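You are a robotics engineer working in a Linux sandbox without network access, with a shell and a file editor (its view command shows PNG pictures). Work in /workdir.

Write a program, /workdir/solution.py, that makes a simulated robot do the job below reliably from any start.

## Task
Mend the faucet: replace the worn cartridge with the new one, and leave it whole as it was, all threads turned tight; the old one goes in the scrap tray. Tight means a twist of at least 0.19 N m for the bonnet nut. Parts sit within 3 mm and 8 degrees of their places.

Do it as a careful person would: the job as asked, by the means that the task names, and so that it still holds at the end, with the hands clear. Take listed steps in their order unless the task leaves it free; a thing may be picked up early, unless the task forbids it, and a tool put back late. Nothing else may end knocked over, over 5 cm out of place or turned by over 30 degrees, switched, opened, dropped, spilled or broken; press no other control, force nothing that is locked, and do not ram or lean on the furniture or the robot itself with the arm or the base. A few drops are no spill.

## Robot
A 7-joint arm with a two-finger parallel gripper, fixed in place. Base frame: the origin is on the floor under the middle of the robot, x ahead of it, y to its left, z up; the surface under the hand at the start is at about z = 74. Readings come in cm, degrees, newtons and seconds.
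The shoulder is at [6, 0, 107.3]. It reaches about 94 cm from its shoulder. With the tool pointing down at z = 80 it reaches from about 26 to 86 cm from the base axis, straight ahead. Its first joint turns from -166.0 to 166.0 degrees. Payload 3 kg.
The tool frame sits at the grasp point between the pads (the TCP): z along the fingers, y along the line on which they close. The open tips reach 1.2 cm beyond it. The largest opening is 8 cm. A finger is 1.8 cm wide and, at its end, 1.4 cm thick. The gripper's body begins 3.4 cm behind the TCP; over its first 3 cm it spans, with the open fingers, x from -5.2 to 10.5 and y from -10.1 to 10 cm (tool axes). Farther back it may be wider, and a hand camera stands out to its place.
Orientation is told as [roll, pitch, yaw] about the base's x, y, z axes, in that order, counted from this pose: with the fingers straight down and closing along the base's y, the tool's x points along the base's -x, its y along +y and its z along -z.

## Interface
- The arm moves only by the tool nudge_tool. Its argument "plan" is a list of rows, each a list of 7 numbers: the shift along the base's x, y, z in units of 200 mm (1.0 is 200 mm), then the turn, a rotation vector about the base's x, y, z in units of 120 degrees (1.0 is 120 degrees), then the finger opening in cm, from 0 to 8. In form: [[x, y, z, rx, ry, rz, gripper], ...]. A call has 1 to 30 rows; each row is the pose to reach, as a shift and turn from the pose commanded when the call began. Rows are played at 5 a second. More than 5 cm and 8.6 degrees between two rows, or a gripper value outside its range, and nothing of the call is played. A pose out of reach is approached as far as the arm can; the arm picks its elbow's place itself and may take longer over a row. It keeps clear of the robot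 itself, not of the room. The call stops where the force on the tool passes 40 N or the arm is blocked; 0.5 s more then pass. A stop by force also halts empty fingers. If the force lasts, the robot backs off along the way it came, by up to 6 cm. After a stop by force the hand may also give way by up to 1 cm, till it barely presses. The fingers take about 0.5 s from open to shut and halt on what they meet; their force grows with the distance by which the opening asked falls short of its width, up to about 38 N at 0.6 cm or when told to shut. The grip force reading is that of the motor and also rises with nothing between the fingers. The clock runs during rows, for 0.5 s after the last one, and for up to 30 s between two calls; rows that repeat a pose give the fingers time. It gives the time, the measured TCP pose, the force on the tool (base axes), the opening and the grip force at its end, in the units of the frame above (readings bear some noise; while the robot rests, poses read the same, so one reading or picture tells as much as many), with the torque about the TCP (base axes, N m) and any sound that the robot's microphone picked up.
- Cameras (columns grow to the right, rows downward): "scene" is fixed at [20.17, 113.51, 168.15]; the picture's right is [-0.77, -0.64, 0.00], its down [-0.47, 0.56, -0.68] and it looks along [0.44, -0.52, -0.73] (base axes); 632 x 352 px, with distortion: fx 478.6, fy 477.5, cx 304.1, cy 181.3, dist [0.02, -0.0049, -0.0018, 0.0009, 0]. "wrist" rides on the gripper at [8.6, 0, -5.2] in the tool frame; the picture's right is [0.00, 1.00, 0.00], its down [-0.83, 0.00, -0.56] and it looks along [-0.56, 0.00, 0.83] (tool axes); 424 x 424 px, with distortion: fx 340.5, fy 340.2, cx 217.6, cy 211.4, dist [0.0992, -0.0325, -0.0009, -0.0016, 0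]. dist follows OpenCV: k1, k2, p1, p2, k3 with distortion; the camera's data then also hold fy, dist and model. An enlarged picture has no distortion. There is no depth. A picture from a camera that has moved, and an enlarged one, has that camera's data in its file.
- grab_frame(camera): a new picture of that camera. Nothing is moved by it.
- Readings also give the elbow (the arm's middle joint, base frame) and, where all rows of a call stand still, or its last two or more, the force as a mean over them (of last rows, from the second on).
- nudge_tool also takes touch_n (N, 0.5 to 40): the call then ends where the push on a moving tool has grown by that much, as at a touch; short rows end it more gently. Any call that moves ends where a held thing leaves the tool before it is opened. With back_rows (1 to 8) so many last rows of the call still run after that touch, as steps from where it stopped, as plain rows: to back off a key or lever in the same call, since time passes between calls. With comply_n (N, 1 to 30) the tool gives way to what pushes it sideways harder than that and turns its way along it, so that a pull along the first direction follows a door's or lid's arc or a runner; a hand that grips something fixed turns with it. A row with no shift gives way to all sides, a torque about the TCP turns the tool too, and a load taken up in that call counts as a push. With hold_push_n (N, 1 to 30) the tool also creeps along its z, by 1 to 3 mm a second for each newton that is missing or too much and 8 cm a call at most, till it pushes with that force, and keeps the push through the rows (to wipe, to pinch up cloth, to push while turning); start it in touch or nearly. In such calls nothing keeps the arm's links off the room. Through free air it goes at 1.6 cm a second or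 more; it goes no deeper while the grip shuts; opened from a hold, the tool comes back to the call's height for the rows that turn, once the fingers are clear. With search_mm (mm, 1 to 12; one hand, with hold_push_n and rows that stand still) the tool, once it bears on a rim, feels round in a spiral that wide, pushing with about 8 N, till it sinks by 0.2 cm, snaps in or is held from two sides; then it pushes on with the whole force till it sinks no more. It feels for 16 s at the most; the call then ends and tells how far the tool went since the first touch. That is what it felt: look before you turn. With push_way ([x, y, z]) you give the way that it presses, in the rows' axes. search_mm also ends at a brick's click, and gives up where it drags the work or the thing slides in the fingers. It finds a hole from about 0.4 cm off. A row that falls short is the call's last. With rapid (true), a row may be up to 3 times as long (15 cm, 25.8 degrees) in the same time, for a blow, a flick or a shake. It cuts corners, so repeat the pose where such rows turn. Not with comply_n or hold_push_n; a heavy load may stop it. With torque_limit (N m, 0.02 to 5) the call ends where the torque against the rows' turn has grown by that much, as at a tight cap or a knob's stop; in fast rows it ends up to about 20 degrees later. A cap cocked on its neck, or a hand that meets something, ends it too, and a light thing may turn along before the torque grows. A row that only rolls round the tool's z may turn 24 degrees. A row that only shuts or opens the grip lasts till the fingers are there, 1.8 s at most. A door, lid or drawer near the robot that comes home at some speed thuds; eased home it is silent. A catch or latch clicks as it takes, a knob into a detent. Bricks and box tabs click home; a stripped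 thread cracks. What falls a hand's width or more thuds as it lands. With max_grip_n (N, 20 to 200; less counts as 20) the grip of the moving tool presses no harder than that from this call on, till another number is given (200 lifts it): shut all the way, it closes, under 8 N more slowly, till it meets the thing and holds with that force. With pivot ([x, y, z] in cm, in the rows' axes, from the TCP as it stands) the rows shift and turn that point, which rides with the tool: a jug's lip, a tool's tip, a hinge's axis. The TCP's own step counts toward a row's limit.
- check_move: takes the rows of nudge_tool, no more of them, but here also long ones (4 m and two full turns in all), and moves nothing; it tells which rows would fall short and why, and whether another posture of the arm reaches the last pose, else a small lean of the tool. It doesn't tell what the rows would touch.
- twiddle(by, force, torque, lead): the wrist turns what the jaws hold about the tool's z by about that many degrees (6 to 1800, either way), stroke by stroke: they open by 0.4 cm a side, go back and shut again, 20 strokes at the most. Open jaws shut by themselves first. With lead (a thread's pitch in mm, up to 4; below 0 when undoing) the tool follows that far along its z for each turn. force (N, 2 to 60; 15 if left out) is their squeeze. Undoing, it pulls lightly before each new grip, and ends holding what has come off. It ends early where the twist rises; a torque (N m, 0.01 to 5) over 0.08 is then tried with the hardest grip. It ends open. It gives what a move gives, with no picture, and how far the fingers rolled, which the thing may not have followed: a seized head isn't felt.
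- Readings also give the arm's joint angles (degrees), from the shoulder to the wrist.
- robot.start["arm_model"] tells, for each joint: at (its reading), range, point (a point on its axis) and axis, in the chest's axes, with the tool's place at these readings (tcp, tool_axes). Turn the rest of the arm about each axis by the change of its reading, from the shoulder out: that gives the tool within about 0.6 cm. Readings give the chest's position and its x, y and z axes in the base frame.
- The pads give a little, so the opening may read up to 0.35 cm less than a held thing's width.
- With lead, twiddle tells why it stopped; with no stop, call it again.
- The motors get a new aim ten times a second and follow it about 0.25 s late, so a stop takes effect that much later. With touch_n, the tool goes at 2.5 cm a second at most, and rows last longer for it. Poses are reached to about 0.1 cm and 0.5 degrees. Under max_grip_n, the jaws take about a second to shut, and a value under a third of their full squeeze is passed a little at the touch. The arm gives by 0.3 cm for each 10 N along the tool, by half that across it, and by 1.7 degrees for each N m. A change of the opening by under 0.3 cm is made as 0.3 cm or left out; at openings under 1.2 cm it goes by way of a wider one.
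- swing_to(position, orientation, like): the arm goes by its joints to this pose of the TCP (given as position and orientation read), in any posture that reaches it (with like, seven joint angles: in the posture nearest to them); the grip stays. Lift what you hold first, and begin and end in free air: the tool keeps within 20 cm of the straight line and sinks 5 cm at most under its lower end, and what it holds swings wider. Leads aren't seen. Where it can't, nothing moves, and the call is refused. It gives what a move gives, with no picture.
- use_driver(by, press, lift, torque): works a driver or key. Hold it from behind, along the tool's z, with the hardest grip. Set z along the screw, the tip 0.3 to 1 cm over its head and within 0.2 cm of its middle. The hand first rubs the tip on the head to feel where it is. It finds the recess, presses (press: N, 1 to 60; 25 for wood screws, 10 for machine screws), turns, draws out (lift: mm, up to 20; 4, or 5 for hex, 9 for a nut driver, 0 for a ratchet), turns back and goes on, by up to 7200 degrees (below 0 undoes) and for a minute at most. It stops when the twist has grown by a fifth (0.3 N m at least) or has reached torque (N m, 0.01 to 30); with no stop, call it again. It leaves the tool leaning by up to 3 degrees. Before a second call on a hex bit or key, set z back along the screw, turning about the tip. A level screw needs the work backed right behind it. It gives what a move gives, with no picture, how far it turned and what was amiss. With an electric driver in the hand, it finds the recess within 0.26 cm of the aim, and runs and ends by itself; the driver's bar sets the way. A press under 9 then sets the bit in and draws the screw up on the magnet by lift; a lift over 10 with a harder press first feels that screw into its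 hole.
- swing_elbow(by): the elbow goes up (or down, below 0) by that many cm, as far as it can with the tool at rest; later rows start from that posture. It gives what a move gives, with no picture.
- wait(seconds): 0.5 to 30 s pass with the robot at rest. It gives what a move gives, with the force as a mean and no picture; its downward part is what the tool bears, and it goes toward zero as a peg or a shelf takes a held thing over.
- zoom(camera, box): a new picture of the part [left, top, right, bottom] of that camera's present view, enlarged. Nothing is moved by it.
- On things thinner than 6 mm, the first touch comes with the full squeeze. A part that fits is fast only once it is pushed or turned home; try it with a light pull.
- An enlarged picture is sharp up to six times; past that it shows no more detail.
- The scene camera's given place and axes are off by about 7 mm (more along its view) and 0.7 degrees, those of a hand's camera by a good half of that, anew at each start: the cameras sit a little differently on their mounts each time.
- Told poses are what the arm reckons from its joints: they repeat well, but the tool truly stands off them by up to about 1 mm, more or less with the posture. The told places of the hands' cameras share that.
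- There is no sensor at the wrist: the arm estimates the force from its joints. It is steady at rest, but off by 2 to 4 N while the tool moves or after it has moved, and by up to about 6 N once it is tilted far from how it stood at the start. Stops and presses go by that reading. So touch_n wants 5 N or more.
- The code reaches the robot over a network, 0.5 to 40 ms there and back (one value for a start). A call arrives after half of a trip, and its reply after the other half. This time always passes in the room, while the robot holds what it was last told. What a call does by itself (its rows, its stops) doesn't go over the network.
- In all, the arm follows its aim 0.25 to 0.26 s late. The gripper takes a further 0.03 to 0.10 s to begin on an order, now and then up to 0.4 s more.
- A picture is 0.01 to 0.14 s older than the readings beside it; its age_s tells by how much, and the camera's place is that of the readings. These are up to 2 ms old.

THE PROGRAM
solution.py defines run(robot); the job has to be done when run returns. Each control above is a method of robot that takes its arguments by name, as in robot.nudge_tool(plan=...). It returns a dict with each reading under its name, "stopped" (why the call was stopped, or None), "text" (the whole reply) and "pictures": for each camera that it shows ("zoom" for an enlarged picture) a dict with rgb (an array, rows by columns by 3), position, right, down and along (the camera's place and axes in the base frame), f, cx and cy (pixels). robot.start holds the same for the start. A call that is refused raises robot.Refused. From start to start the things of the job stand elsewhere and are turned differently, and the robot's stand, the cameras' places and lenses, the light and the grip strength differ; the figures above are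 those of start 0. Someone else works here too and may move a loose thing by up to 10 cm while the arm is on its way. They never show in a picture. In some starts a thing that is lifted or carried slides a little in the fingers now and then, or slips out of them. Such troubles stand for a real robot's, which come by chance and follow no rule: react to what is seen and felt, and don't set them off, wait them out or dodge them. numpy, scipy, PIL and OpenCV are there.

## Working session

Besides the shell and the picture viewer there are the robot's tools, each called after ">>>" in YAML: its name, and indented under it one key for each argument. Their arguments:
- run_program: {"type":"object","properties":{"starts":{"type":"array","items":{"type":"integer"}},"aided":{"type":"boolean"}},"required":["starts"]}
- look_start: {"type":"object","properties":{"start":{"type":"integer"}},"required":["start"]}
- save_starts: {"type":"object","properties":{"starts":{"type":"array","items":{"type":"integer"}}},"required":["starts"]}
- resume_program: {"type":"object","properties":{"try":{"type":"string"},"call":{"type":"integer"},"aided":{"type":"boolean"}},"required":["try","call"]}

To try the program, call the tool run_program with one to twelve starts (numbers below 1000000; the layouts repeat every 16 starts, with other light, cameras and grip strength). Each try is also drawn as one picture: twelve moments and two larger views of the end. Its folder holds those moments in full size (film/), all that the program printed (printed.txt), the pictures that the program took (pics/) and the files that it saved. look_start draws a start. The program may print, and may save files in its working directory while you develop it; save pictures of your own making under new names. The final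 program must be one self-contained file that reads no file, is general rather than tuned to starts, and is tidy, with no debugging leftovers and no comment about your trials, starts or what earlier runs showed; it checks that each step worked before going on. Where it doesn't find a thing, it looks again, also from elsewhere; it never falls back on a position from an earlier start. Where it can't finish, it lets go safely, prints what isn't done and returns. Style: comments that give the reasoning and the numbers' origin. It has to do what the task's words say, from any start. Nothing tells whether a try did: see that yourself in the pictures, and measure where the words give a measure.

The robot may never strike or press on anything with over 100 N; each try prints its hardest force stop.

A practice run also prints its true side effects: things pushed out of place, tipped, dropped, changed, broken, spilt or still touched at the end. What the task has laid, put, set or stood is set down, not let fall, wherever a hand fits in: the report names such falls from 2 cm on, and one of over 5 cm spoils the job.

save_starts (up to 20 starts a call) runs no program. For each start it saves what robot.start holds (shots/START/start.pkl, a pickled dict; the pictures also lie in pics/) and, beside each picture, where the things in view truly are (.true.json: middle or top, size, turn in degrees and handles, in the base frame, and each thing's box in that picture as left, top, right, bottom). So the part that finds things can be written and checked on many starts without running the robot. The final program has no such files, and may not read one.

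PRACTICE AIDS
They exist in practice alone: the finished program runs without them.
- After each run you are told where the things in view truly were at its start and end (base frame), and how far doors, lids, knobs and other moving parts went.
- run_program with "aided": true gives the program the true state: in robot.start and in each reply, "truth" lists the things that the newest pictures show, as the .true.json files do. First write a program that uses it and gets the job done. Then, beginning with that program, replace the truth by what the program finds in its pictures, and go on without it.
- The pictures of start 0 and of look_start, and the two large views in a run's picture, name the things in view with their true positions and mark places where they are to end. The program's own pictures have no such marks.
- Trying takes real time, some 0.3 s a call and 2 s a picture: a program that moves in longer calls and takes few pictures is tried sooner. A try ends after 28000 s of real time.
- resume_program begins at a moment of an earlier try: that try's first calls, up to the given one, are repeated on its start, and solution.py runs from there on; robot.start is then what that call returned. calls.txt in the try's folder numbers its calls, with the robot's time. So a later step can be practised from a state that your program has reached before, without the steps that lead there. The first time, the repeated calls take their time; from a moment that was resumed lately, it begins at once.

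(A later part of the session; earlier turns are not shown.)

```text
       {'name': 'worn cartridge', 'centre': [65.0, 45.0, 89.8], 'size': [4.0, 3.5, 8.2], 'yaw': -88.0, 'tilt': 0, 'foot_top_z': [85.7, 93.9]}
37 go t 45.3 p [37.01, 44.96, 100.95] o [0.0, 0.1, -0.1] F [0.7, 1.5, 0.0] T [-0.24, -0.06, 0.1] w 2.16 39.1 j [46.3, 3.7, 9.2, 123.5, -0.6, 52.9, 55.9]   []
38 pic wrist
       {'name': 'limit ring', 'centre': [37.0, 45.0, 100.2], 'size': [2.3, 2.3, 0.8], 'yaw': -110.0, 'tilt': 2, 'foot_top_z': [99.7, 100.6]}
39 go t 47.4 p [37.04, 45.05, 77.1] o [0.1, 0.1, 0.0] F [-0.4, 1.8, -0.6] T [-0.22, -0.04, -0.01] w 2.16 38.9 j [48.4, 31.5, 6.1, 125.9, -7.9, 22.9, 61.0]   []
40 pic wrist
       {'name': 'limit ring', 'centre': [37.1, 45.1, 76.3], 'size': [2.3, 2.3, 0.8], 'yaw': -110.0, 'tilt': 2, 'foot_top_z': [75.8, 76.7]}
41 go t 49.5 p [36.98, 45.0, 75.22] o [0.0, 0.1, 0.0] F [1.4, 0.7, 0.5] T [-0.12, 0.07, 0.1] w 2.16 39.2 j [48.9, 34.2, 5.6, 125.1, -8.3, 21.1, 61.3] STOP stopped in row 8: the force on the tool changed by as much as was asked; the commanded pose now lies on the row's line, as far along as the tool got []
42 grip t 50.9 p [36.97, 45.0, 75.22] o [0.0, 0.1, 0.0] F [1.6, 0.6, -0.3] T [-0.1, 0.08, 0.1] w 3.96 0.0 j [48.9, 34.2, 5.6, 125.1, -8.3, 21.2, 61.3]   []
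     | mean force: [1.71, 0.56, -0.23]
43 go t 53.2 p [37.05, 44.97, 101.02] o [0.0, 0.2, -0.1] F [2.1, 1.1, -1.1] T [-0.18, 0.19, 0.02] w 3.96 0.1 j [45.0, 3.7, 10.5, 123.4, -0.7, 53.0, 55.9]   []
44 pic wrist
       {'name': 'limit ring', 'centre': [37.0, 45.0, 74.4], 'size': [2.3, 2.3, 0.8], 'yaw': -110.0, 'tilt': 0, 'foot_top_z': [74.0, 74.8]}

start 12: the program ran to its end; ended at 54 s after 44 calls; force stops 0; side effects: none; picture: runs/019_start12/film.png
truly, at the start (base frame, cm): new cartridge middle [74.6, 26.3, 78.1], turned 135.0 degrees; faucet handle middle [66.4, 40.0, 93.2], turned -90.0 degrees; trim dome middle [70.0, 40.0, 88.7], turned -90.0 degrees; scrap tray top [71.0, 7.0, 74.4], turned -90.0 degrees
truly, at the end (base frame, cm): new cartridge middle [74.6, 26.3, 78.1], turned 135.0 degrees; limit ring middle [42.0, 40.0, 74.4], turned -90.0 degrees; faucet handle middle [42.5, 54.0, 75.3], turned -90.0 degrees; bonnet nut middle [70.0, 40.0, 88.0], turned -90.0 degrees; trim dome middle [60.0, 58.0, 77.2], turned -90.0 degrees; worn cartridge middle [70.0, 40.0, 89.8], turned -90.0 degrees; scrap tray top [71.0, 7.0, 74.4], turned -90.0 degrees
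], 'size': [5.5, 5.5, 6.4], 'yaw': -90.0, 'tilt': 0, 'foot_top_z': [74.0, 80.3]}
31 go t 39.5 p [69.96, 40.01, 101.03] o [0.3, 0.0, 0.1] F [-0.5, -0.6, -0.2] T [0.1, 0.05, -0.12] w 4.03 0.1 j [27.9, 42.7, 6.4, 64.4, -4.3, 72.9, 33.8]   []
32 go t 40.6 p [70.01, 40.0, 92.26] o [0.2, -0.1, 0.0] F [-0.4, 1.0, -1.3] T [-0.22, -0.1, 0.0] w 4.03 0.1 j [27.9, 46.8, 6.0, 70.3, -4.8, 62.9, 34.2]   []
33 grip t 41.9 p [69.98, 39.99, 92.27] o [0.2, -0.1, 0.0] F [0.4, 0.5, -0.5] T [-0.18, -0.02, 0.0] w 2.21 39.3 j [27.9, 46.7, 6.0, 70.4, -4.8, 62.9, 34.2]   []
     | mean force: [0.34, 0.6, -0.73]
34 pic wrist
       {'name': 'pressure ring', 'centre': [70.0, 40.0, 89.5], 'size': [3.7, 3.7, 0.8], 'yaw': -90.0, 'tilt': 0, 'foot_top_z': [89.1, 89.9]}
35 go t 43.4 p [69.91, 39.98, 101.01] o [0.2, -0.1, 0.0] F [1.6, 0.0, -0.7] T [0.15, 0.13, -0.1] w 2.21 39.3 j [28.0, 42.6, 6.2, 64.7, -4.3, 72.8, 33.9]   []
36 pic wrist
       {'name': 'limit ring', 'centre': [69.9, 40.0, 100.2], 'size': [2.3, 2.3, 0.8], 'yaw': -90.0, 'tilt': 0, 'foot_top_z': [99.8, 100.6]}
37 go t 45.9 p [41.9, 39.96, 100.95] o [0.1, -0.1, 0.0] F [1.0, -0.5, -1.1] T [0.08, 0.08, -0.11] w 2.21 39.5 j [34.9, 2.2, 13.2, 125.5, -0.6, 52.2, 48.5]   []
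38 pic wrist
       {'name': 'limit ring', 'centre': [41.9, 40.0, 100.2], 'size': [2.3, 2.3, 0.8], 'yaw': -90.0, 'tilt': 0, 'foot_top_z': [99.8, 100.6]}
39 go t 48.0 p [41.98, 40.04, 77.11] o [0.3, -0.2, 0.0] F [1.0, -1.5, -0.5] T [0.19, 0.22, -0.1] w 2.21 38.9 j [38.5, 30.7, 8.2, 127.8, -11.2, 21.8, 56.1]   []
40 pic wrist
       {'name': 'limit ring', 'centre': [42.0, 40.1, 76.3], 'size': [2.3, 2.3, 0.8], 'yaw': -90.0, 'tilt': 0, 'foot_top_z': [75.9, 76.7]}
41 go t 50.2 p [41.97, 40.02, 75.2] o [0.2, -0.1, 0.0] F [0.3, -0.4, 0.9] T [0.02, 0.14, -0.08] w 2.21 38.6 j [39.2, 33.5, 7.3, 126.8, -11.8, 20.0, 56.5] STOP stopped in row 8: the force on the tool changed by as much as was asked; the commanded pose now lies on the row's line, as far along as the tool got []
42 grip t 51.5 p [41.96, 40.0, 75.2] o [0.1, -0.1, 0.0] F [-0.1, -0.1, 0.0] T [0.04, 0.06, -0.1] w 4.01 0.1 j [39.2, 33.5, 7.3, 126.8, -11.8, 20.1, 56.5]   []
     | mean force: [-0.06, -0.2, 0.14]
43 go t 53.8 p [41.94, 39.98, 101.03] o [0.1, -0.1, 0.0] F [1.6, -0.3, 0.5] T [0.13, 0.3, -0.18] w 4.01 0.1 j [34.3, 2.2, 13.9, 125.4, -0.6, 52.3, 48.5]   []
44 pic wrist
       {'name': 'limit ring', 'centre': [42.0, 40.0, 74.4], 'size': [2.3, 2.3, 0.8], 'yaw': -90.0, 'tilt': 0, 'foot_top_z': [74.0, 74.8]}
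```

```bash
cd /workdir; ls; ls dev tools tmp runs; cat dev/lib0.py
```

```text
dev
pics
runs
shots
solution.py
start0
tmp
tools
dev:
e1.py
lib0.py

runs:
002_start0
003_start0
004_start0
005_start0
006_start0
007_start0
008_start0
009_start0
010_start0
011_start0
012_start0
013_start0
014_start0
015_start0
016_start0
017_start0
018_start0
019_start1
019_start10
019_start11
019_start12
019_start2
019_start3
019_start4
019_start5
019_start6
019_start7
019_start8
019_start9

tmp:
cal.py
m.png
m2.png

tools:
mont.py
rot.py
import numpy as np, cv2, pickle
from scipy.spatial.transform import Rotation as Rot
np.set_printoptions(precision=2,suppress=True,linewidth=160)
R0=np.diag([-1.,1,-1])
def Rz(d): return Rot.from_euler('z',d,degrees=True).as_matrix()
def Ry(d): return Rot.from_euler('y',d,degrees=True).as_matrix()
def tool(yaw,lean=0): return Rz(yaw)@Ry(-lean)@R0
def ori(r): return Rot.from_euler('xyz',r['orientation'],degrees=True).as_matrix()@R0
class Arm:
    def __init__(s,robot,g=None):
        s.robot=robot; s.r=robot.start; s.p=np.array(s.r['position'],float); s.R=ori(s.r); s.g=8. if g is None else g; s.n=0
    def log(s,tag,r):
        s.r=r; s.n+=1
        print(s.n,tag,'t',r['t'],'p',r['position'],'o',r['orientation'],'F',r['contact_force'],'T',r['wrist_torque'],'w',r['grip_width'],r['grasp_force'],'j',r['joint angles'],'STOP' if r['stopped'] else '',r['stopped'] or '', list(r.get('pictures',{}) or []))
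        known=('t:','position:','orientation:','contact_force:','wrist_torque:','grip_width:','grasp_force:','joint angles:','elbow:','chest ','joints allow','stops so far','stopped in row')
        ex=[l for l in r['text'].split('\n') if not l.startswith(known)]
        if ex: print('     |',' | '.join(ex))
        return r
    def truth(s,r):
        seen=s.__dict__.setdefault('seen',{})
        for t in r.get('truth',[]):
            k=t['name']+str('top' in t)
            if seen.get(k)!=t: print('      ',t); seen[k]=t
    def sync(s):
        s.p=np.array(s.r['position'],float); s.R=ori(s.r)
    def go(s,p=None,R=None,g=None,step=3.,n=None,hold=0,tag='go',**kw):
        p=s.p if p is None else np.array(p,float); R=s.R if R is None else R
        if g is not None: s.g=g
        while True:
            d=p-s.p; rv=np.degrees(Rot.from_matrix(R@s.R.T).as_rotvec())
            k=n or max(1,int(np.ceil(max(np.linalg.norm(d)/step,np.linalg.norm(rv)/8))))
            m=min(k,30-hold)
            rows=[[*(d*i/k/20),*(rv*i/k/120),s.g] for i in range(1,m+1)]
            rows+=[rows[-1]]*hold
            r=s.log(tag,s.robot.nudge_tool(plan=[[float(x) for x in w] for w in rows],**kw))
            if r['stopped'] or 'hold_push_n' in kw or 'comply_n' in kw: s.sync(); return r
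            s.p=s.p+d*m/k; s.R=Rot.from_rotvec(np.radians(rv*m/k)).as_matrix()@s.R
            if m==k: return r
    def by(s,d,**kw): return s.go(s.p+np.array(d,float),**kw)
    def turn(s,deg,**kw): return s.go(R=Rz(deg)@s.R,**kw)
    def grip(s,g,**kw): return s.go(g=g,tag='grip',hold=2,**kw)
    def call(s,name,**kw):
        r=s.log(name+str(kw),getattr(s.robot,name)(**kw)); s.sync(); return r
    def pic(s,cam='wrist'):
        r=s.robot.grab_frame(camera=cam); s.n+=1; s.last=r
        print(s.n,'pic',cam)
        s.truth(r)
        return r['pictures'][cam]
    def zoom(s,cam,P,half):
        c=s.cam(cam); v=np.array(P)-c['position']; z=v@c['along']
        u=c['cx']+c['f']*(v@c['right'])/z; w=c['cy']+c['f']*(v@c['down'])/z; h=max(half*c['f']/z,30)
        H,W=c['rgb'].shape[:2]
        a=W/H
        box=[int(max(0,u-h*a)),int(max(0,w-h)),int(min(W,u+h*a)),int(min(H,w+h))]
        r=s.robot.zoom(camera=cam,box=box); s.n+=1; print(s.n,'zoom',cam,box)
        s.truth(r)
        return r['pictures']['zoom']
    def cam(s,cam):
        if cam=='scene':
            return dict(position=np.array([20.17,113.51,168.15]),right=np.array([-0.7672,-0.6414,0]),down=np.array([-0.4686,0.5605,-0.6829]),along=np.array([0.438,-0.5239,-0.7305]),f=478.6,cx=304.1,cy=181.3,rgb=np.zeros((352,632,3)))
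        R=ori(s.r)
        return dict(position=np.array(s.r['position'])+R@[8.64,0,-5.15],right=R@[0,1,0],down=R@[-.827,0,-.562],along=R@[-.562,0,.827],f=340.5,cx=217.6,cy=211.4,rgb=np.zeros((424,424,3)))
def aim(P,yaw,lean,dist):
    """tool pose that puts P on the wrist camera's axis"""
    R=tool(yaw,lean); return np.array(P)-R@np.array([-.562,0,.827])*dist-R@[8.64,0,-5.15],R
```

```bash
cd /workdir; cat dev/e1.py; cat runs/019_start10/printed.txt | cut -c1-220 | head -120
```

```text
def run(robot):
    a=Arm(robot)
    s=robot.start
    T={}
    def upd(r):
        for t in r.get('truth',[]):
            if 'centre' in t: T[t['name']]=t
    upd(s)
    def pic():
        a.pic(); upd(a.last)
    d=T['trim dome']
    F=np.array([*d['centre'][:2],0]); az=np.degrees(np.arctan2(F[1],F[0]-6)); fy=d['yaw']+90
    U=Rz(fy)@[-1,0,0]; V=Rz(fy)@[0,1,0]
    a.go([a.p[0],a.p[1],108]); a.go(F+[0,0,102],tool(fy))
    spots={'faucet handle':F+24*U+14*V,'trim dome':F+10*U+18*V,'limit ring':F+28*U+0*V}
    for name,z,zt,g in (('faucet handle',93.3,75.6,6),('trim dome',90.7,79.5,7.5),('limit ring',92.3,75.6,4)):
        a.go(F+[0,0,101],tool(fy),g=g); a.go(F+[0,0,z]); a.grip(0); pic()
        a.go(F+[0,0,101],step=2); pic()
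        P=spots[name]
        a.go(P+[0,0,101]); pic()
        a.go(P+[0,0,zt+1.5]); pic()
        a.by([0,0,-3],touch_n=5,step=.3); a.grip(g); a.go(P+[0,0,101]); pic()
1 go t 0.7 p [39.46, 11.43, 108.04] o [0.0, 0.0, 0.0] F [0.7, 0.0, -0.2] T [0.0, -0.02, 0.05] w 8.0 0.0 j [18.2, -35.6, 0.6, 151.0, 0.4, 64.5, 18.5]   []
2 go t 4.5 p [69.98, 44.96, 102.04] o [0.0, 0.0, 0.0] F [-1.3, -0.1, -0.5] T [-0.15, -0.17, 0.13] w 8.0 0.1 j [31.3, 53.6, 8.4, 44.0, -6.8, 82.7, 37.2]   []
3 go t 5.8 p [69.95, 45.03, 101.03] o [-0.1, 0.1, 0.0] F [0.1, 0.5, 0.2] T [-0.16, 0.03, 0.22] w 6.01 0.0 j [31.2, 53.3, 8.4, 46.1, -6.8, 81.1, 37.3]   []
4 go t 6.9 p [70.03, 44.99, 93.34] o [-0.1, 0.1, 0.0] F [0.2, 1.1, 0.1] T [-0.19, -0.11, 0.16] w 6.01 0.1 j [30.7, 54.7, 8.1, 54.8, -7.0, 71.0, 37.7]   []
5 grip t 8.3 p [70.02, 44.99, 93.33] o [-0.1, 0.1, 0.0] F [0.2, 1.0, -0.1] T [-0.17, -0.12, 0.16] w 3.99 39.4 j [30.7, 54.7, 8.1, 54.8, -7.0, 71.0, 37.7]   []
     | mean force: [0.16, 1.09, -0.21]
6 pic wrist
       {'name': 'new cartridge', 'centre': [82.6, 31.4, 78.1], 'size': [4.0, 3.5, 8.2], 'yaw': -119.0, 'tilt': 0, 'foot_top_z': [74.0, 82.2]}
       {'name': 'faucet handle', 'centre': [66.4, 45.0, 93.3], 'size': [4.0, 11.2, 2.7], 'yaw': -90.0, 'tilt': 3, 'foot_top_z': [91.6, 94.9]}
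       {'name': 'trim dome', 'centre': [70.0, 45.0, 88.7], 'size': [5.5, 5.5, 6.4], 'yaw': -90.0, 'tilt': 0, 'foot_top_z': [85.5, 91.9]}
       {'name': 'scrap tray', 'top': [71.0, 12.0, 74.4], 'size': [12.2, 10.2], 'yaw': -90.0}
       {'name': 'leaflet', 'centre': [94.7, 66.1, 87.3], 'size': [42.0, 19.3, 26.5], 'yaw': -98.0, 'tilt': 0, 'foot_top_z': [74.0, 100.5]}
       {'name': 'scrap tray', 'centre': [71.0, 12.0, 75.5], 'size': [13.0, 11.0, 3.0], 'yaw': -90.0, 'tilt': 0, 'foot_top_z': [74.0, 77.0]}
7 go t 9.7 p [70.04, 44.97, 101.0] o [-0.1, 0.1, 0.0] F [0.5, 1.4, -2.8] T [-0.07, -0.18, -0.1] w 3.99 39.4 j [31.4, 53.7, 8.1, 45.2, -6.6, 81.5, 37.2]   []
8 pic wrist
       {'name': 'faucet handle', 'centre': [66.4, 45.0, 100.9], 'size': [4.0, 11.2, 2.7], 'yaw': -90.0, 'tilt': 3, 'foot_top_z': [99.2, 102.6]}
9 go t 12.2 p [45.98, 58.99, 101.0] o [-0.1, 0.0, 0.0] F [0.7, 0.4, -1.4] T [-0.04, -0.28, 0.13] w 3.99 40.0 j [46.4, 33.2, 12.5, 80.8, -7.5, 66.9, 59.9]   []
10 pic wrist
       {'name': 'faucet handle', 'centre': [42.4, 59.0, 100.9], 'size': [4.0, 11.2, 2.7], 'yaw': -90.0, 'tilt': 3, 'foot_top_z': [99.2, 102.6]}
11 go t 14.4 p [46.06, 59.05, 77.23] o [0.0, 0.0, 0.0] F [0.3, 0.0, 0.1] T [-0.1, -0.24, 0.07] w 3.99 39.7 j [48.3, 53.0, 9.3, 83.7, -10.7, 44.2, 61.6]   []
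12 pic wrist
       {'name': 'faucet handle', 'centre': [42.4, 59.0, 77.1], 'size': [4.0, 11.2, 2.7], 'yaw': -90.0, 'tilt': 3, 'foot_top_z': [75.4, 78.8]}
13 go t 16.7 p [46.02, 59.04, 75.29] o [-0.1, 0.1, 0.0] F [1.0, 0.8, -0.3] T [-0.23, 0.06, -0.01] w 3.99 40.6 j [48.6, 55.3, 9.0, 82.6, -10.8, 43.1, 61.7] STOP stopped in row 9: the force on the tool changed by as much a
14 grip t 18.1 p [46.02, 59.04, 75.29] o [-0.1, 0.1, 0.0] F [0.9, 1.5, -1.1] T [-0.24, 0.04, -0.02] w 6.01 0.1 j [48.5, 55.3, 9.0, 82.6, -10.8, 43.1, 61.7]   []
     | mean force: [0.95, 1.41, -1.1]
15 go t 20.4 p [45.98, 58.96, 101.0] o [-0.1, 0.1, 0.0] F [1.4, 0.1, -1.5] T [0.0, 0.1, 0.04] w 6.01 0.0 j [46.9, 33.1, 11.8, 80.9, -6.9, 66.9, 59.5]   []
16 pic wrist
       {'name': 'faucet handle', 'centre': [42.5, 59.0, 75.3], 'size': [4.0, 11.2, 2.7], 'yaw': -90.0, 'tilt': 0, 'foot_top_z': [74.0, 76.7]}
17 go t 23.0 p [69.94, 44.92, 101.06] o [0.0, 0.1, 0.1] F [-0.2, 0.8, -0.8] T [-0.23, 0.0, -0.09] w 7.5 0.1 j [31.8, 53.0, 6.9, 46.4, -5.5, 80.9, 36.8]   []
18 go t 24.4 p [69.99, 44.98, 90.72] o [0.0, -0.2, 0.0] F [-0.7, 0.8, 0.7] T [-0.11, -0.28, 0.12] w 7.5 0.1 j [31.5, 55.7, 6.5, 56.8, -5.9, 67.6, 37.3]   []
19 grip t 25.7 p [69.99, 45.01, 90.68] o [0.0, -0.2, 0.0] F [-0.1, 0.7, 0.2] T [-0.07, -0.17, 0.07] w 5.42 40.2 j [31.5, 55.8, 6.5, 56.7, -5.9, 67.7, 37.4]   []
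     | mean force: [-0.08, 0.81, 0.06]
20 pic wrist
       {'name': 'limit ring', 'centre': [70.0, 45.0, 91.5], 'size': [2.3, 2.3, 0.8], 'yaw': -90.0, 'tilt': 0, 'foot_top_z': [91.1, 91.9]}
       {'name': 'worn cartridge', 'centre': [70.0, 45.0, 89.8], 'size': [4.0, 3.5, 8.2], 'yaw': -90.0, 'tilt': 0, 'foot_top_z': [85.7, 93.9]}
21 go t 27.5 p [70.0, 44.93, 100.96] o [0.0, -0.1, 0.0] F [0.3, 0.0, -1.2] T [-0.03, -0.09, 0.05] w 5.42 39.4 j [32.0, 52.8, 6.5, 46.8, -5.4, 80.5, 36.8]   []
     | heard: pop
22 pic wrist
       {'name': 'pressure ring', 'centre': [70.0, 45.0, 89.5], 'size': [3.7, 3.7, 0.8], 'yaw': -90.0, 'tilt': 0, 'foot_top_z': [89.1, 89.9]}
       {'name': 'bonnet nut', 'centre': [70.0, 45.0, 88.0], 'size': [4.8, 4.8, 4.7], 'yaw': -90.0, 'tilt': 0, 'foot_top_z': [85.6, 90.3]}
       {'name': 'trim dome', 'centre': [70.0, 44.9, 99.0], 'size': [5.5, 5.5, 6.4], 'yaw': -90.0, 'tilt': 0, 'foot_top_z': [95.8, 102.2]}
23 go t 29.1 p [65.58, 52.6, 100.94] o [0.4, -0.3, 0.1] F [-0.4, 0.6, -1.9] T [0.04, -0.12, 0.16] w 5.42 40.2 j [39.9, 64.4, 5.8, 25.9, -5.1, 89.3, 42.3]   []
     | out of reach, approached as far as the arm can: row 4 (row 4: the arm is stretched; short by 3.0 cm and 0.0 degrees)
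24 pic wrist
       {'name': 'trim dome', 'centre': [65.6, 52.6, 99.0], 'size': [5.5, 5.5, 6.4], 'yaw': -90.0, 'tilt': 0, 'foot_top_z': [95.8, 102.2]}
25 go t 31.4 p [65.59, 52.54, 82.41] o [0.3, -0.4, 0.0] F [-0.1, -1.4, 2.2] T [-0.11, -0.04, 0.06] w 5.42 39.6 j [40.1, 66.8, 2.6, 48.8, -2.7, 64.0, 42.3] STOP stopped in row 7: the force on the tool passed its limit at 
26 pic wrist
       {'name': 'trim dome', 'centre': [65.6, 52.6, 80.4], 'size': [5.5, 5.5, 6.4], 'yaw': -90.0, 'tilt': 0, 'foot_top_z': [77.2, 83.6]}
27 go t 32.6 p [65.59, 52.5, 82.32] o [0.3, -0.6, -0.1] F [0.3, 0.5, 0.4] T [-0.05, -0.02, -0.13] w 5.42 39.8 j [40.1, 66.5, 2.5, 49.5, -2.8, 63.4, 42.4] STOP stopped in row 3: the force on the tool changed by as much as
28 grip t 33.9 p [65.58, 52.63, 82.52] o [-0.1, -0.2, -0.3] F [-1.4, 2.0, 0.0] T [-0.11, -0.13, -0.18] w 7.48 0.0 j [40.3, 67.5, 2.5, 47.3, -2.7, 65.1, 42.7]   []
     | mean force: [-1.36, 1.69, 0.26]
29 go t 35.3 p [62.96, 57.27, 90.94] o [0.2, -0.4, -0.2] F [1.2, 1.1, -1.5] T [-0.24, -0.06, -0.01] w 7.52 0.1 j [44.4, 71.7, 2.7, 27.2, -2.7, 80.6, 45.9]   []
     | out of reach, approached as far as the arm can: row 4 (row 4: the arm is stretched; short by 0.9 cm and 0.0 degrees)
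30 pic wrist
       {'name': 'trim dome', 'centre': [58.7, 59.5, 77.2], 'size': [5.5, 5.5, 6.4], 'yaw': 174.0, 'tilt': 180, 'foot_top_z': [74.0, 80.3]}
31 go t 37.0 p [66.93, 48.82, 90.93] o [1.4, 1.4, 0.4] F [-6.2, -0.8, -0.4] T [-0.19, -0.09, -0.21] w 3.61 0.9 j [37.4, 55.4, 1.5, 56.7, 0.8, 68.2, 37.6] STOP stopped in row 6: the force on the tool passed its limit at 6
32 go t 38.0 p [66.86, 47.9, 90.94] o [1.9, 3.6, 0.1] F [-5.6, -0.7, 1.2] T [-0.15, -0.22, -0.08] w 4.01 0.8 j [36.1, 54.9, 2.3, 57.3, 1.9, 69.5, 36.7] STOP stopped in row 2: the force on the tool passed its limit at 62 
33 grip t 39.4 p [67.05, 47.91, 90.94] o [1.9, 3.5, 0.2] F [-0.3, 0.4, -0.8] T [-0.14, -0.26, 0.04] w 0.0 29.3 j [36.0, 55.5, 2.3, 56.3, 1.9, 69.9, 36.5]   []
     | mean force: [-1.97, 0.06, -0.21]
34 pic wrist
       {'name': 'bonnet nut', 'centre': [70.0, 45.0, 88.0], 'size': [4.8, 4.8, 4.7], 'yaw': -66.0, 'tilt': 0, 'foot_top_z': [85.6, 90.3]}
35 go t 41.1 p [70.16, 44.96, 100.92] o [1.9, 3.6, 0.2] F [0.9, 0.6, -1.6] T [-0.04, 0.1, 0.09] w 0.0 28.7 j [33.4, 59.0, 2.0, 35.3, 1.8, 87.6, 34.2]   []
36 pic wrist
37 go t 44.0 p [42.12, 44.99, 101.0] o [1.9, 3.5, 0.2] F [0.7, 0.5, -1.1] T [-0.24, 0.04, 0.21] w 0.0 29.2 j [42.6, 9.0, 8.0, 116.3, 3.2, 55.5, 48.4]   []
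38 pic wrist
39 go t 46.2 p [42.21, 45.02, 77.11] o [2.0, 3.3, 0.3] F [-0.6, 0.4, 0.6] T [-0.11, -0.28, 0.03] w 0.0 28.7 j [43.8, 34.8, 6.6, 119.0, 0.0, 27.0, 49.0]   []
40 pic wrist
41 go t 48.3 p [42.14, 45.0, 75.33] o [1.9, 3.3, 0.2] F [-0.8, -0.7, 1.4] T [-0.06, -0.11, 0.24] w 0.0 29.2 j [44.1, 37.3, 6.3, 118.3, -0.2, 25.4, 49.1] STOP stopped in row 8: the force on the tool changed by as much as 
42 grip t 49.6 p [42.15, 45.04, 75.38] o [1.8, 3.3, 0.2] F [-0.6, 2.2, 1.8] T [-0.14, -0.11, 0.21] w 3.99 0.1 j [44.2, 37.2, 6.3, 118.2, -0.2, 25.5, 49.2]   []
     | mean force: [-0.65, 1.47, 1.44]
43 go t 52.0 p [41.98, 44.99, 100.97] o [1.9, 3.3, 0.2] F [-0.4, 0.8, -1.6] T [-0.08, -0.12, 0.03] w 3.99 0.1 j [41.7, 8.9, 9.0, 116.6, 2.9, 55.3, 48.8]   []
44 pic wrist
```

```bash
cd /workdir; for s in 4 11; do echo == $s; grep -v "^       {" runs/019_start$s/printed.txt | sed -e 's/ j \[[^]]*\]//' -e 's/ T \[[^]]*\]//' | cut -c1-200 | sed -n 20,42p; done
```

```text
== 4
18 go t 23.7 p [64.96, 45.0, 90.68] o [0.0, -0.1, 0.0] F [1.8, -0.4, 0.8] w 7.5 0.0   []
19 grip t 25.0 p [64.95, 45.0, 90.69] o [0.0, -0.1, 0.0] F [1.7, -0.5, 1.1] w 5.43 30.1   []
     | mean force: [1.67, -0.51, 1.09]
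20 pic wrist
21 go t 26.7 p [64.94, 45.06, 101.03] o [0.0, -0.1, 0.0] F [0.6, -0.3, -0.5] w 5.43 29.4   []
     | heard: pop
22 pic wrist
23 go t 28.8 p [55.35, 62.12, 101.02] o [0.1, -0.1, 0.0] F [1.5, -0.9, 0.0] w 5.43 30.5   []
     | out of reach, approached as far as the arm can: row 7 (row 7: the arm is stretched; short by 1.0 cm and 0.0 degrees)
24 pic wrist
25 go t 30.9 p [55.37, 62.07, 80.98] o [0.0, -0.1, 0.0] F [-0.1, 0.2, 0.8] w 5.43 30.2   []
26 pic wrist
27 go t 33.1 p [55.37, 62.09, 79.18] o [0.0, -0.1, 0.0] F [0.7, -0.4, 0.7] w 5.43 29.8 STOP stopped in row 9: the force on the tool changed by as much as was asked; the commanded pose now lies on the 
28 grip t 34.5 p [55.37, 62.09, 79.18] o [0.0, -0.1, 0.0] F [0.9, -0.4, 0.5] w 7.52 0.1   []
     | mean force: [0.89, -0.41, 0.55]
29 go t 36.7 p [54.98, 62.84, 99.24] o [0.2, -0.2, 0.0] F [0.9, -0.2, 0.1] w 7.52 0.1   []
     | out of reach, approached as far as the arm can: row 8 (row 8: the arm is stretched; short by 1.7 cm and 0.0 degrees)
30 pic wrist
31 go t 38.9 p [64.95, 44.85, 99.25] o [0.3, -0.2, 0.1] F [1.4, -0.1, 0.0] w 4.03 0.0   []
32 go t 40.0 p [64.96, 44.82, 91.56] o [0.2, -0.4, 0.0] F [-4.3, -4.9, 18.5] w 4.03 0.7   []
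33 grip t 41.3 p [65.04, 44.97, 91.56] o [0.1, -0.3, 0.0] F [0.0, -0.9, 17.2] w 2.3 30.3   []
     | mean force: [-0.84, -1.69, 17.21]
34 pic wrist
== 11
18 go t 23.7 p [65.05, 45.01, 90.69] o [-0.1, 0.0, 0.0] F [0.1, 2.6, -1.2] w 7.5 0.0   []
19 grip t 25.0 p [65.04, 44.97, 90.67] o [-0.1, 0.0, 0.0] F [0.6, 2.0, -1.2] w 5.42 39.0   []
     | mean force: [0.45, 2.02, -1.1]
20 pic wrist
21 go t 26.8 p [65.0, 44.98, 100.92] o [-0.2, 0.1, 0.0] F [1.7, 0.1, -2.1] w 5.42 39.1   []
     | heard: pop
22 pic wrist
23 go t 28.8 p [55.37, 62.06, 100.97] o [0.0, -0.1, 0.0] F [0.1, 0.3, -1.7] w 5.4 39.0   []
     | out of reach, approached as far as the arm can: row 7 (row 7: the arm is stretched; short by 1.0 cm and 0.0 degrees)
24 pic wrist
25 go t 30.8 p [55.44, 62.05, 81.05] o [0.0, 0.0, 0.0] F [1.0, 0.8, 0.2] w 5.4 38.5   []
26 pic wrist
27 go t 33.0 p [55.42, 62.07, 79.14] o [-0.1, 0.0, 0.0] F [-0.7, -0.2, 1.0] w 5.4 38.6 STOP stopped in row 8: the force on the tool changed by as much as was asked; the commanded pose now lies on the 
28 grip t 34.3 p [55.42, 62.07, 79.14] o [-0.1, 0.0, 0.0] F [-0.6, -0.3, 1.0] w 7.5 0.1   []
     | mean force: [-0.66, -0.22, 1.03]
29 go t 36.5 p [54.88, 62.85, 99.38] o [0.1, -0.1, 0.0] F [-0.6, 0.8, 0.4] w 7.5 0.1   []
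     | out of reach, approached as far as the arm can: row 8 (row 8: the arm is stretched; short by 1.6 cm and 0.0 degrees)
30 pic wrist
31 go t 38.6 p [64.96, 44.85, 99.4] o [0.3, 0.0, 0.1] F [0.8, 0.5, 0.3] w 4.0 0.2   []
32 go t 39.9 p [64.94, 44.81, 91.55] o [0.0, 0.1, 0.0] F [0.4, 1.0, 1.0] w 4.0 0.1 STOP stopped in row 3: the force on the tool passed its limit at 50 N (the readings are from after the stop); the com
33 grip t 41.2 p [64.94, 44.88, 91.59] o [0.1, 0.1, 0.0] F [1.2, 2.4, 0.7] w 2.28 39.4   []
     | mean force: [1.14, 2.05, 0.93]
34 pic wrist
```

```bash
cd /workdir; cat tmp/cal.py; ls runs/018_start0 runs/018_start0/pics | head -60; cat tools/mont.py
```

```text
import pickle,sys
exec(open('dev/lib0.py').read())
from scipy.optimize import least_squares
np.set_printoptions(precision=3)
rec=[x for x in pickle.load(open('runs/018_start0/rec.pkl','rb')) if x[0]=='calz']
obs=[]
for tag,r,p in rec:
    im=p['rgb'].astype(float); S=im.sum(2)+20
    blue=(im[...,2]-im[...,0])/S>.13; red=((im[...,0]-2*im[...,1]+im[...,2])/S>.17)&(im[...,0]>1.3*im[...,2])
    n,l,st,c=cv2.connectedComponentsWithStats(blue.astype('u1')); n2,l2,st2,c2=cv2.connectedComponentsWithStats(red.astype('u1'))
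    best=min(((np.linalg.norm(c[i]-c2[j])/np.sqrt(st[i,4]),i,j) for i in range(1,n) for j in range(1,n2) if st[i,4]>200 and .5<st2[j,4]/st[i,4]<2))
    print(best,st[best[1],4],st2[best[2],4])
    obs.append((r,p,c[best[1]],c2[best[2]]))
Cn=np.array([[0,1,0],[-.827,0,-.562],[-.562,0,.827]]).T; u,_,v=np.linalg.svd(Cn); Cn=u@v; tn=np.array([8.64,0,-5.17])
for mode in ('cam','read'):
    def res(x):
        out=[]
        for r,p,b,rd in obs:
            if mode=='cam': C=np.array([p['right'],p['down'],p['along']]).T; o=np.array(p['position'])
            else: C=ori(r)@Cn; o=r['position']+ori(r)@tn
            o=o+C@x[:3]; C=C@Rot.from_rotvec(x[3:6]).as_matrix()
            for P,uv in ((x[6:9]-x[9:12],b),(x[6:9]+x[9:12],rd)):
                q=C.T@(P-o); out+=list((q[:2]/q[2]-(uv-[p['cx'],p['cy']])/p['f'])*q[2])
        return np.array(out)
    s=least_squares(res,np.r_[np.zeros(6),64.3,50,94.6,0,.3,0])
    print(mode,s.x[:3],np.degrees(s.x[3:6]),s.x[6:],'rms',np.sqrt(np.mean(s.fun**2))); print(s.fun.reshape(-1,4))
    print(np.sqrt(np.diag(np.linalg.inv(s.jac.T@s.jac)))*.02)
runs/018_start0:
calls.txt
film
film.png
pics
printed.txt
rec.pkl
solution.py

runs/018_start0/pics:
000_scene.json
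000_scene.png
000_wrist.json
000_wrist.png
003_wrist.json
003_wrist.png
004_zoom.json
004_zoom.png
006_wrist.json
006_wrist.png
007_zoom.json
007_zoom.png
010_wrist.json
010_wrist.png
011_zoom.json
011_zoom.png
013_wrist.json
013_wrist.png
014_zoom.json
014_zoom.png
017_wrist.json
017_wrist.png
018_zoom.json
018_zoom.png
020_wrist.json
020_wrist.png
021_zoom.json
021_zoom.png
023_wrist.json
023_wrist.png
024_zoom.json
024_zoom.png
027_wrist.json
027_wrist.png
028_zoom.json
028_zoom.png
030_wrist.json
030_wrist.png
031_zoom.json
031_zoom.png
034_wrist.json
034_wrist.png
035_zoom.json
035_zoom.png
038_wrist.json
038_wrist.png
039_zoom.json
039_zoom.png
041_wrist.json
041_wrist.png
import sys
from PIL import Image, ImageDraw
# mont.py out cols cell files...
out, cols, cell = sys.argv[1], int(sys.argv[2]), int(sys.argv[3])
fs = sys.argv[4:]
ims=[]
for f in fs:
    im=Image.open(f).convert('RGB'); s=cell/im.width
    im=im.resize((cell,int(im.height*s)),Image.LANCZOS)
    d=ImageDraw.Draw(im); d.text((2,2),'/'.join(f.split('/')[-3:]).replace('pics/','').replace('.png',''),fill=(255,255,0))
    ims.append(im)
h=max(i.height for i in ims); rows=(len(ims)+cols-1)//cols
M=Image.new('RGB',(cols*cell,rows*h))
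for k,i in enumerate(ims): M.paste(i,((k%cols)*cell,(k//cols)*h))
M.save(out)
```

```bash
cd /workdir; ls shots/0 shots/0/pics 2>/dev/null; python3 tools/mont.py tmp/m.png 3 632 $(for i in 0 1 2 3 4 5 8 10 11; do ls shots/$i/pics/*scene.png; done)
```

```text
shots/0:
pics
start.pkl

shots/0/pics:
000_scene.json
000_scene.png
000_scene.true.json
000_wrist.json
000_wrist.png
000_wrist.true.json
```

View /workdir/tmp/m.png

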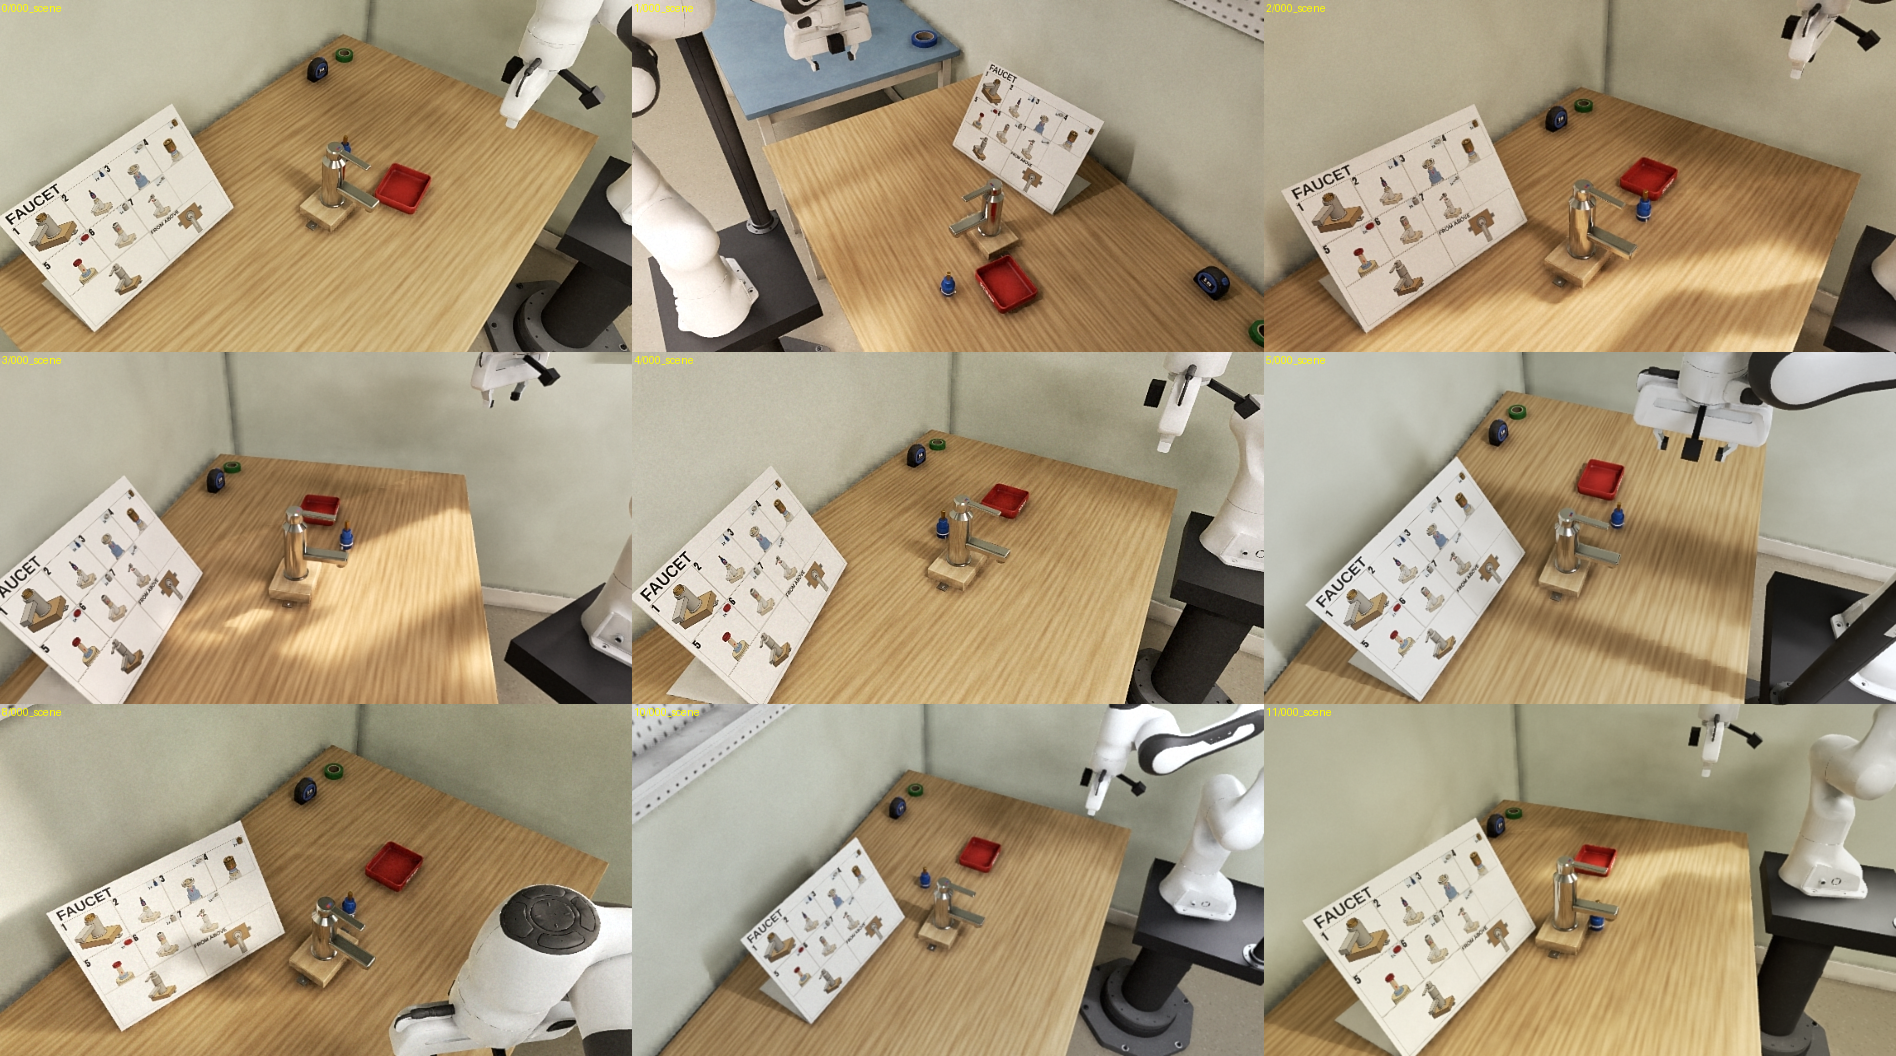

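```bash
cd /workdir; python3 tools/mont.py tmp/m.png 6 320 $(ls runs/018_start0/pics/*.png | sed -n 3,26p); ls runs/018_start0/pics/*.png | wc -l; python3 tools/mont.py tmp/m2.png 6 320 $(ls runs/018_start0/pics/*.png | sed -n 27,62p)
```

```text
32
```

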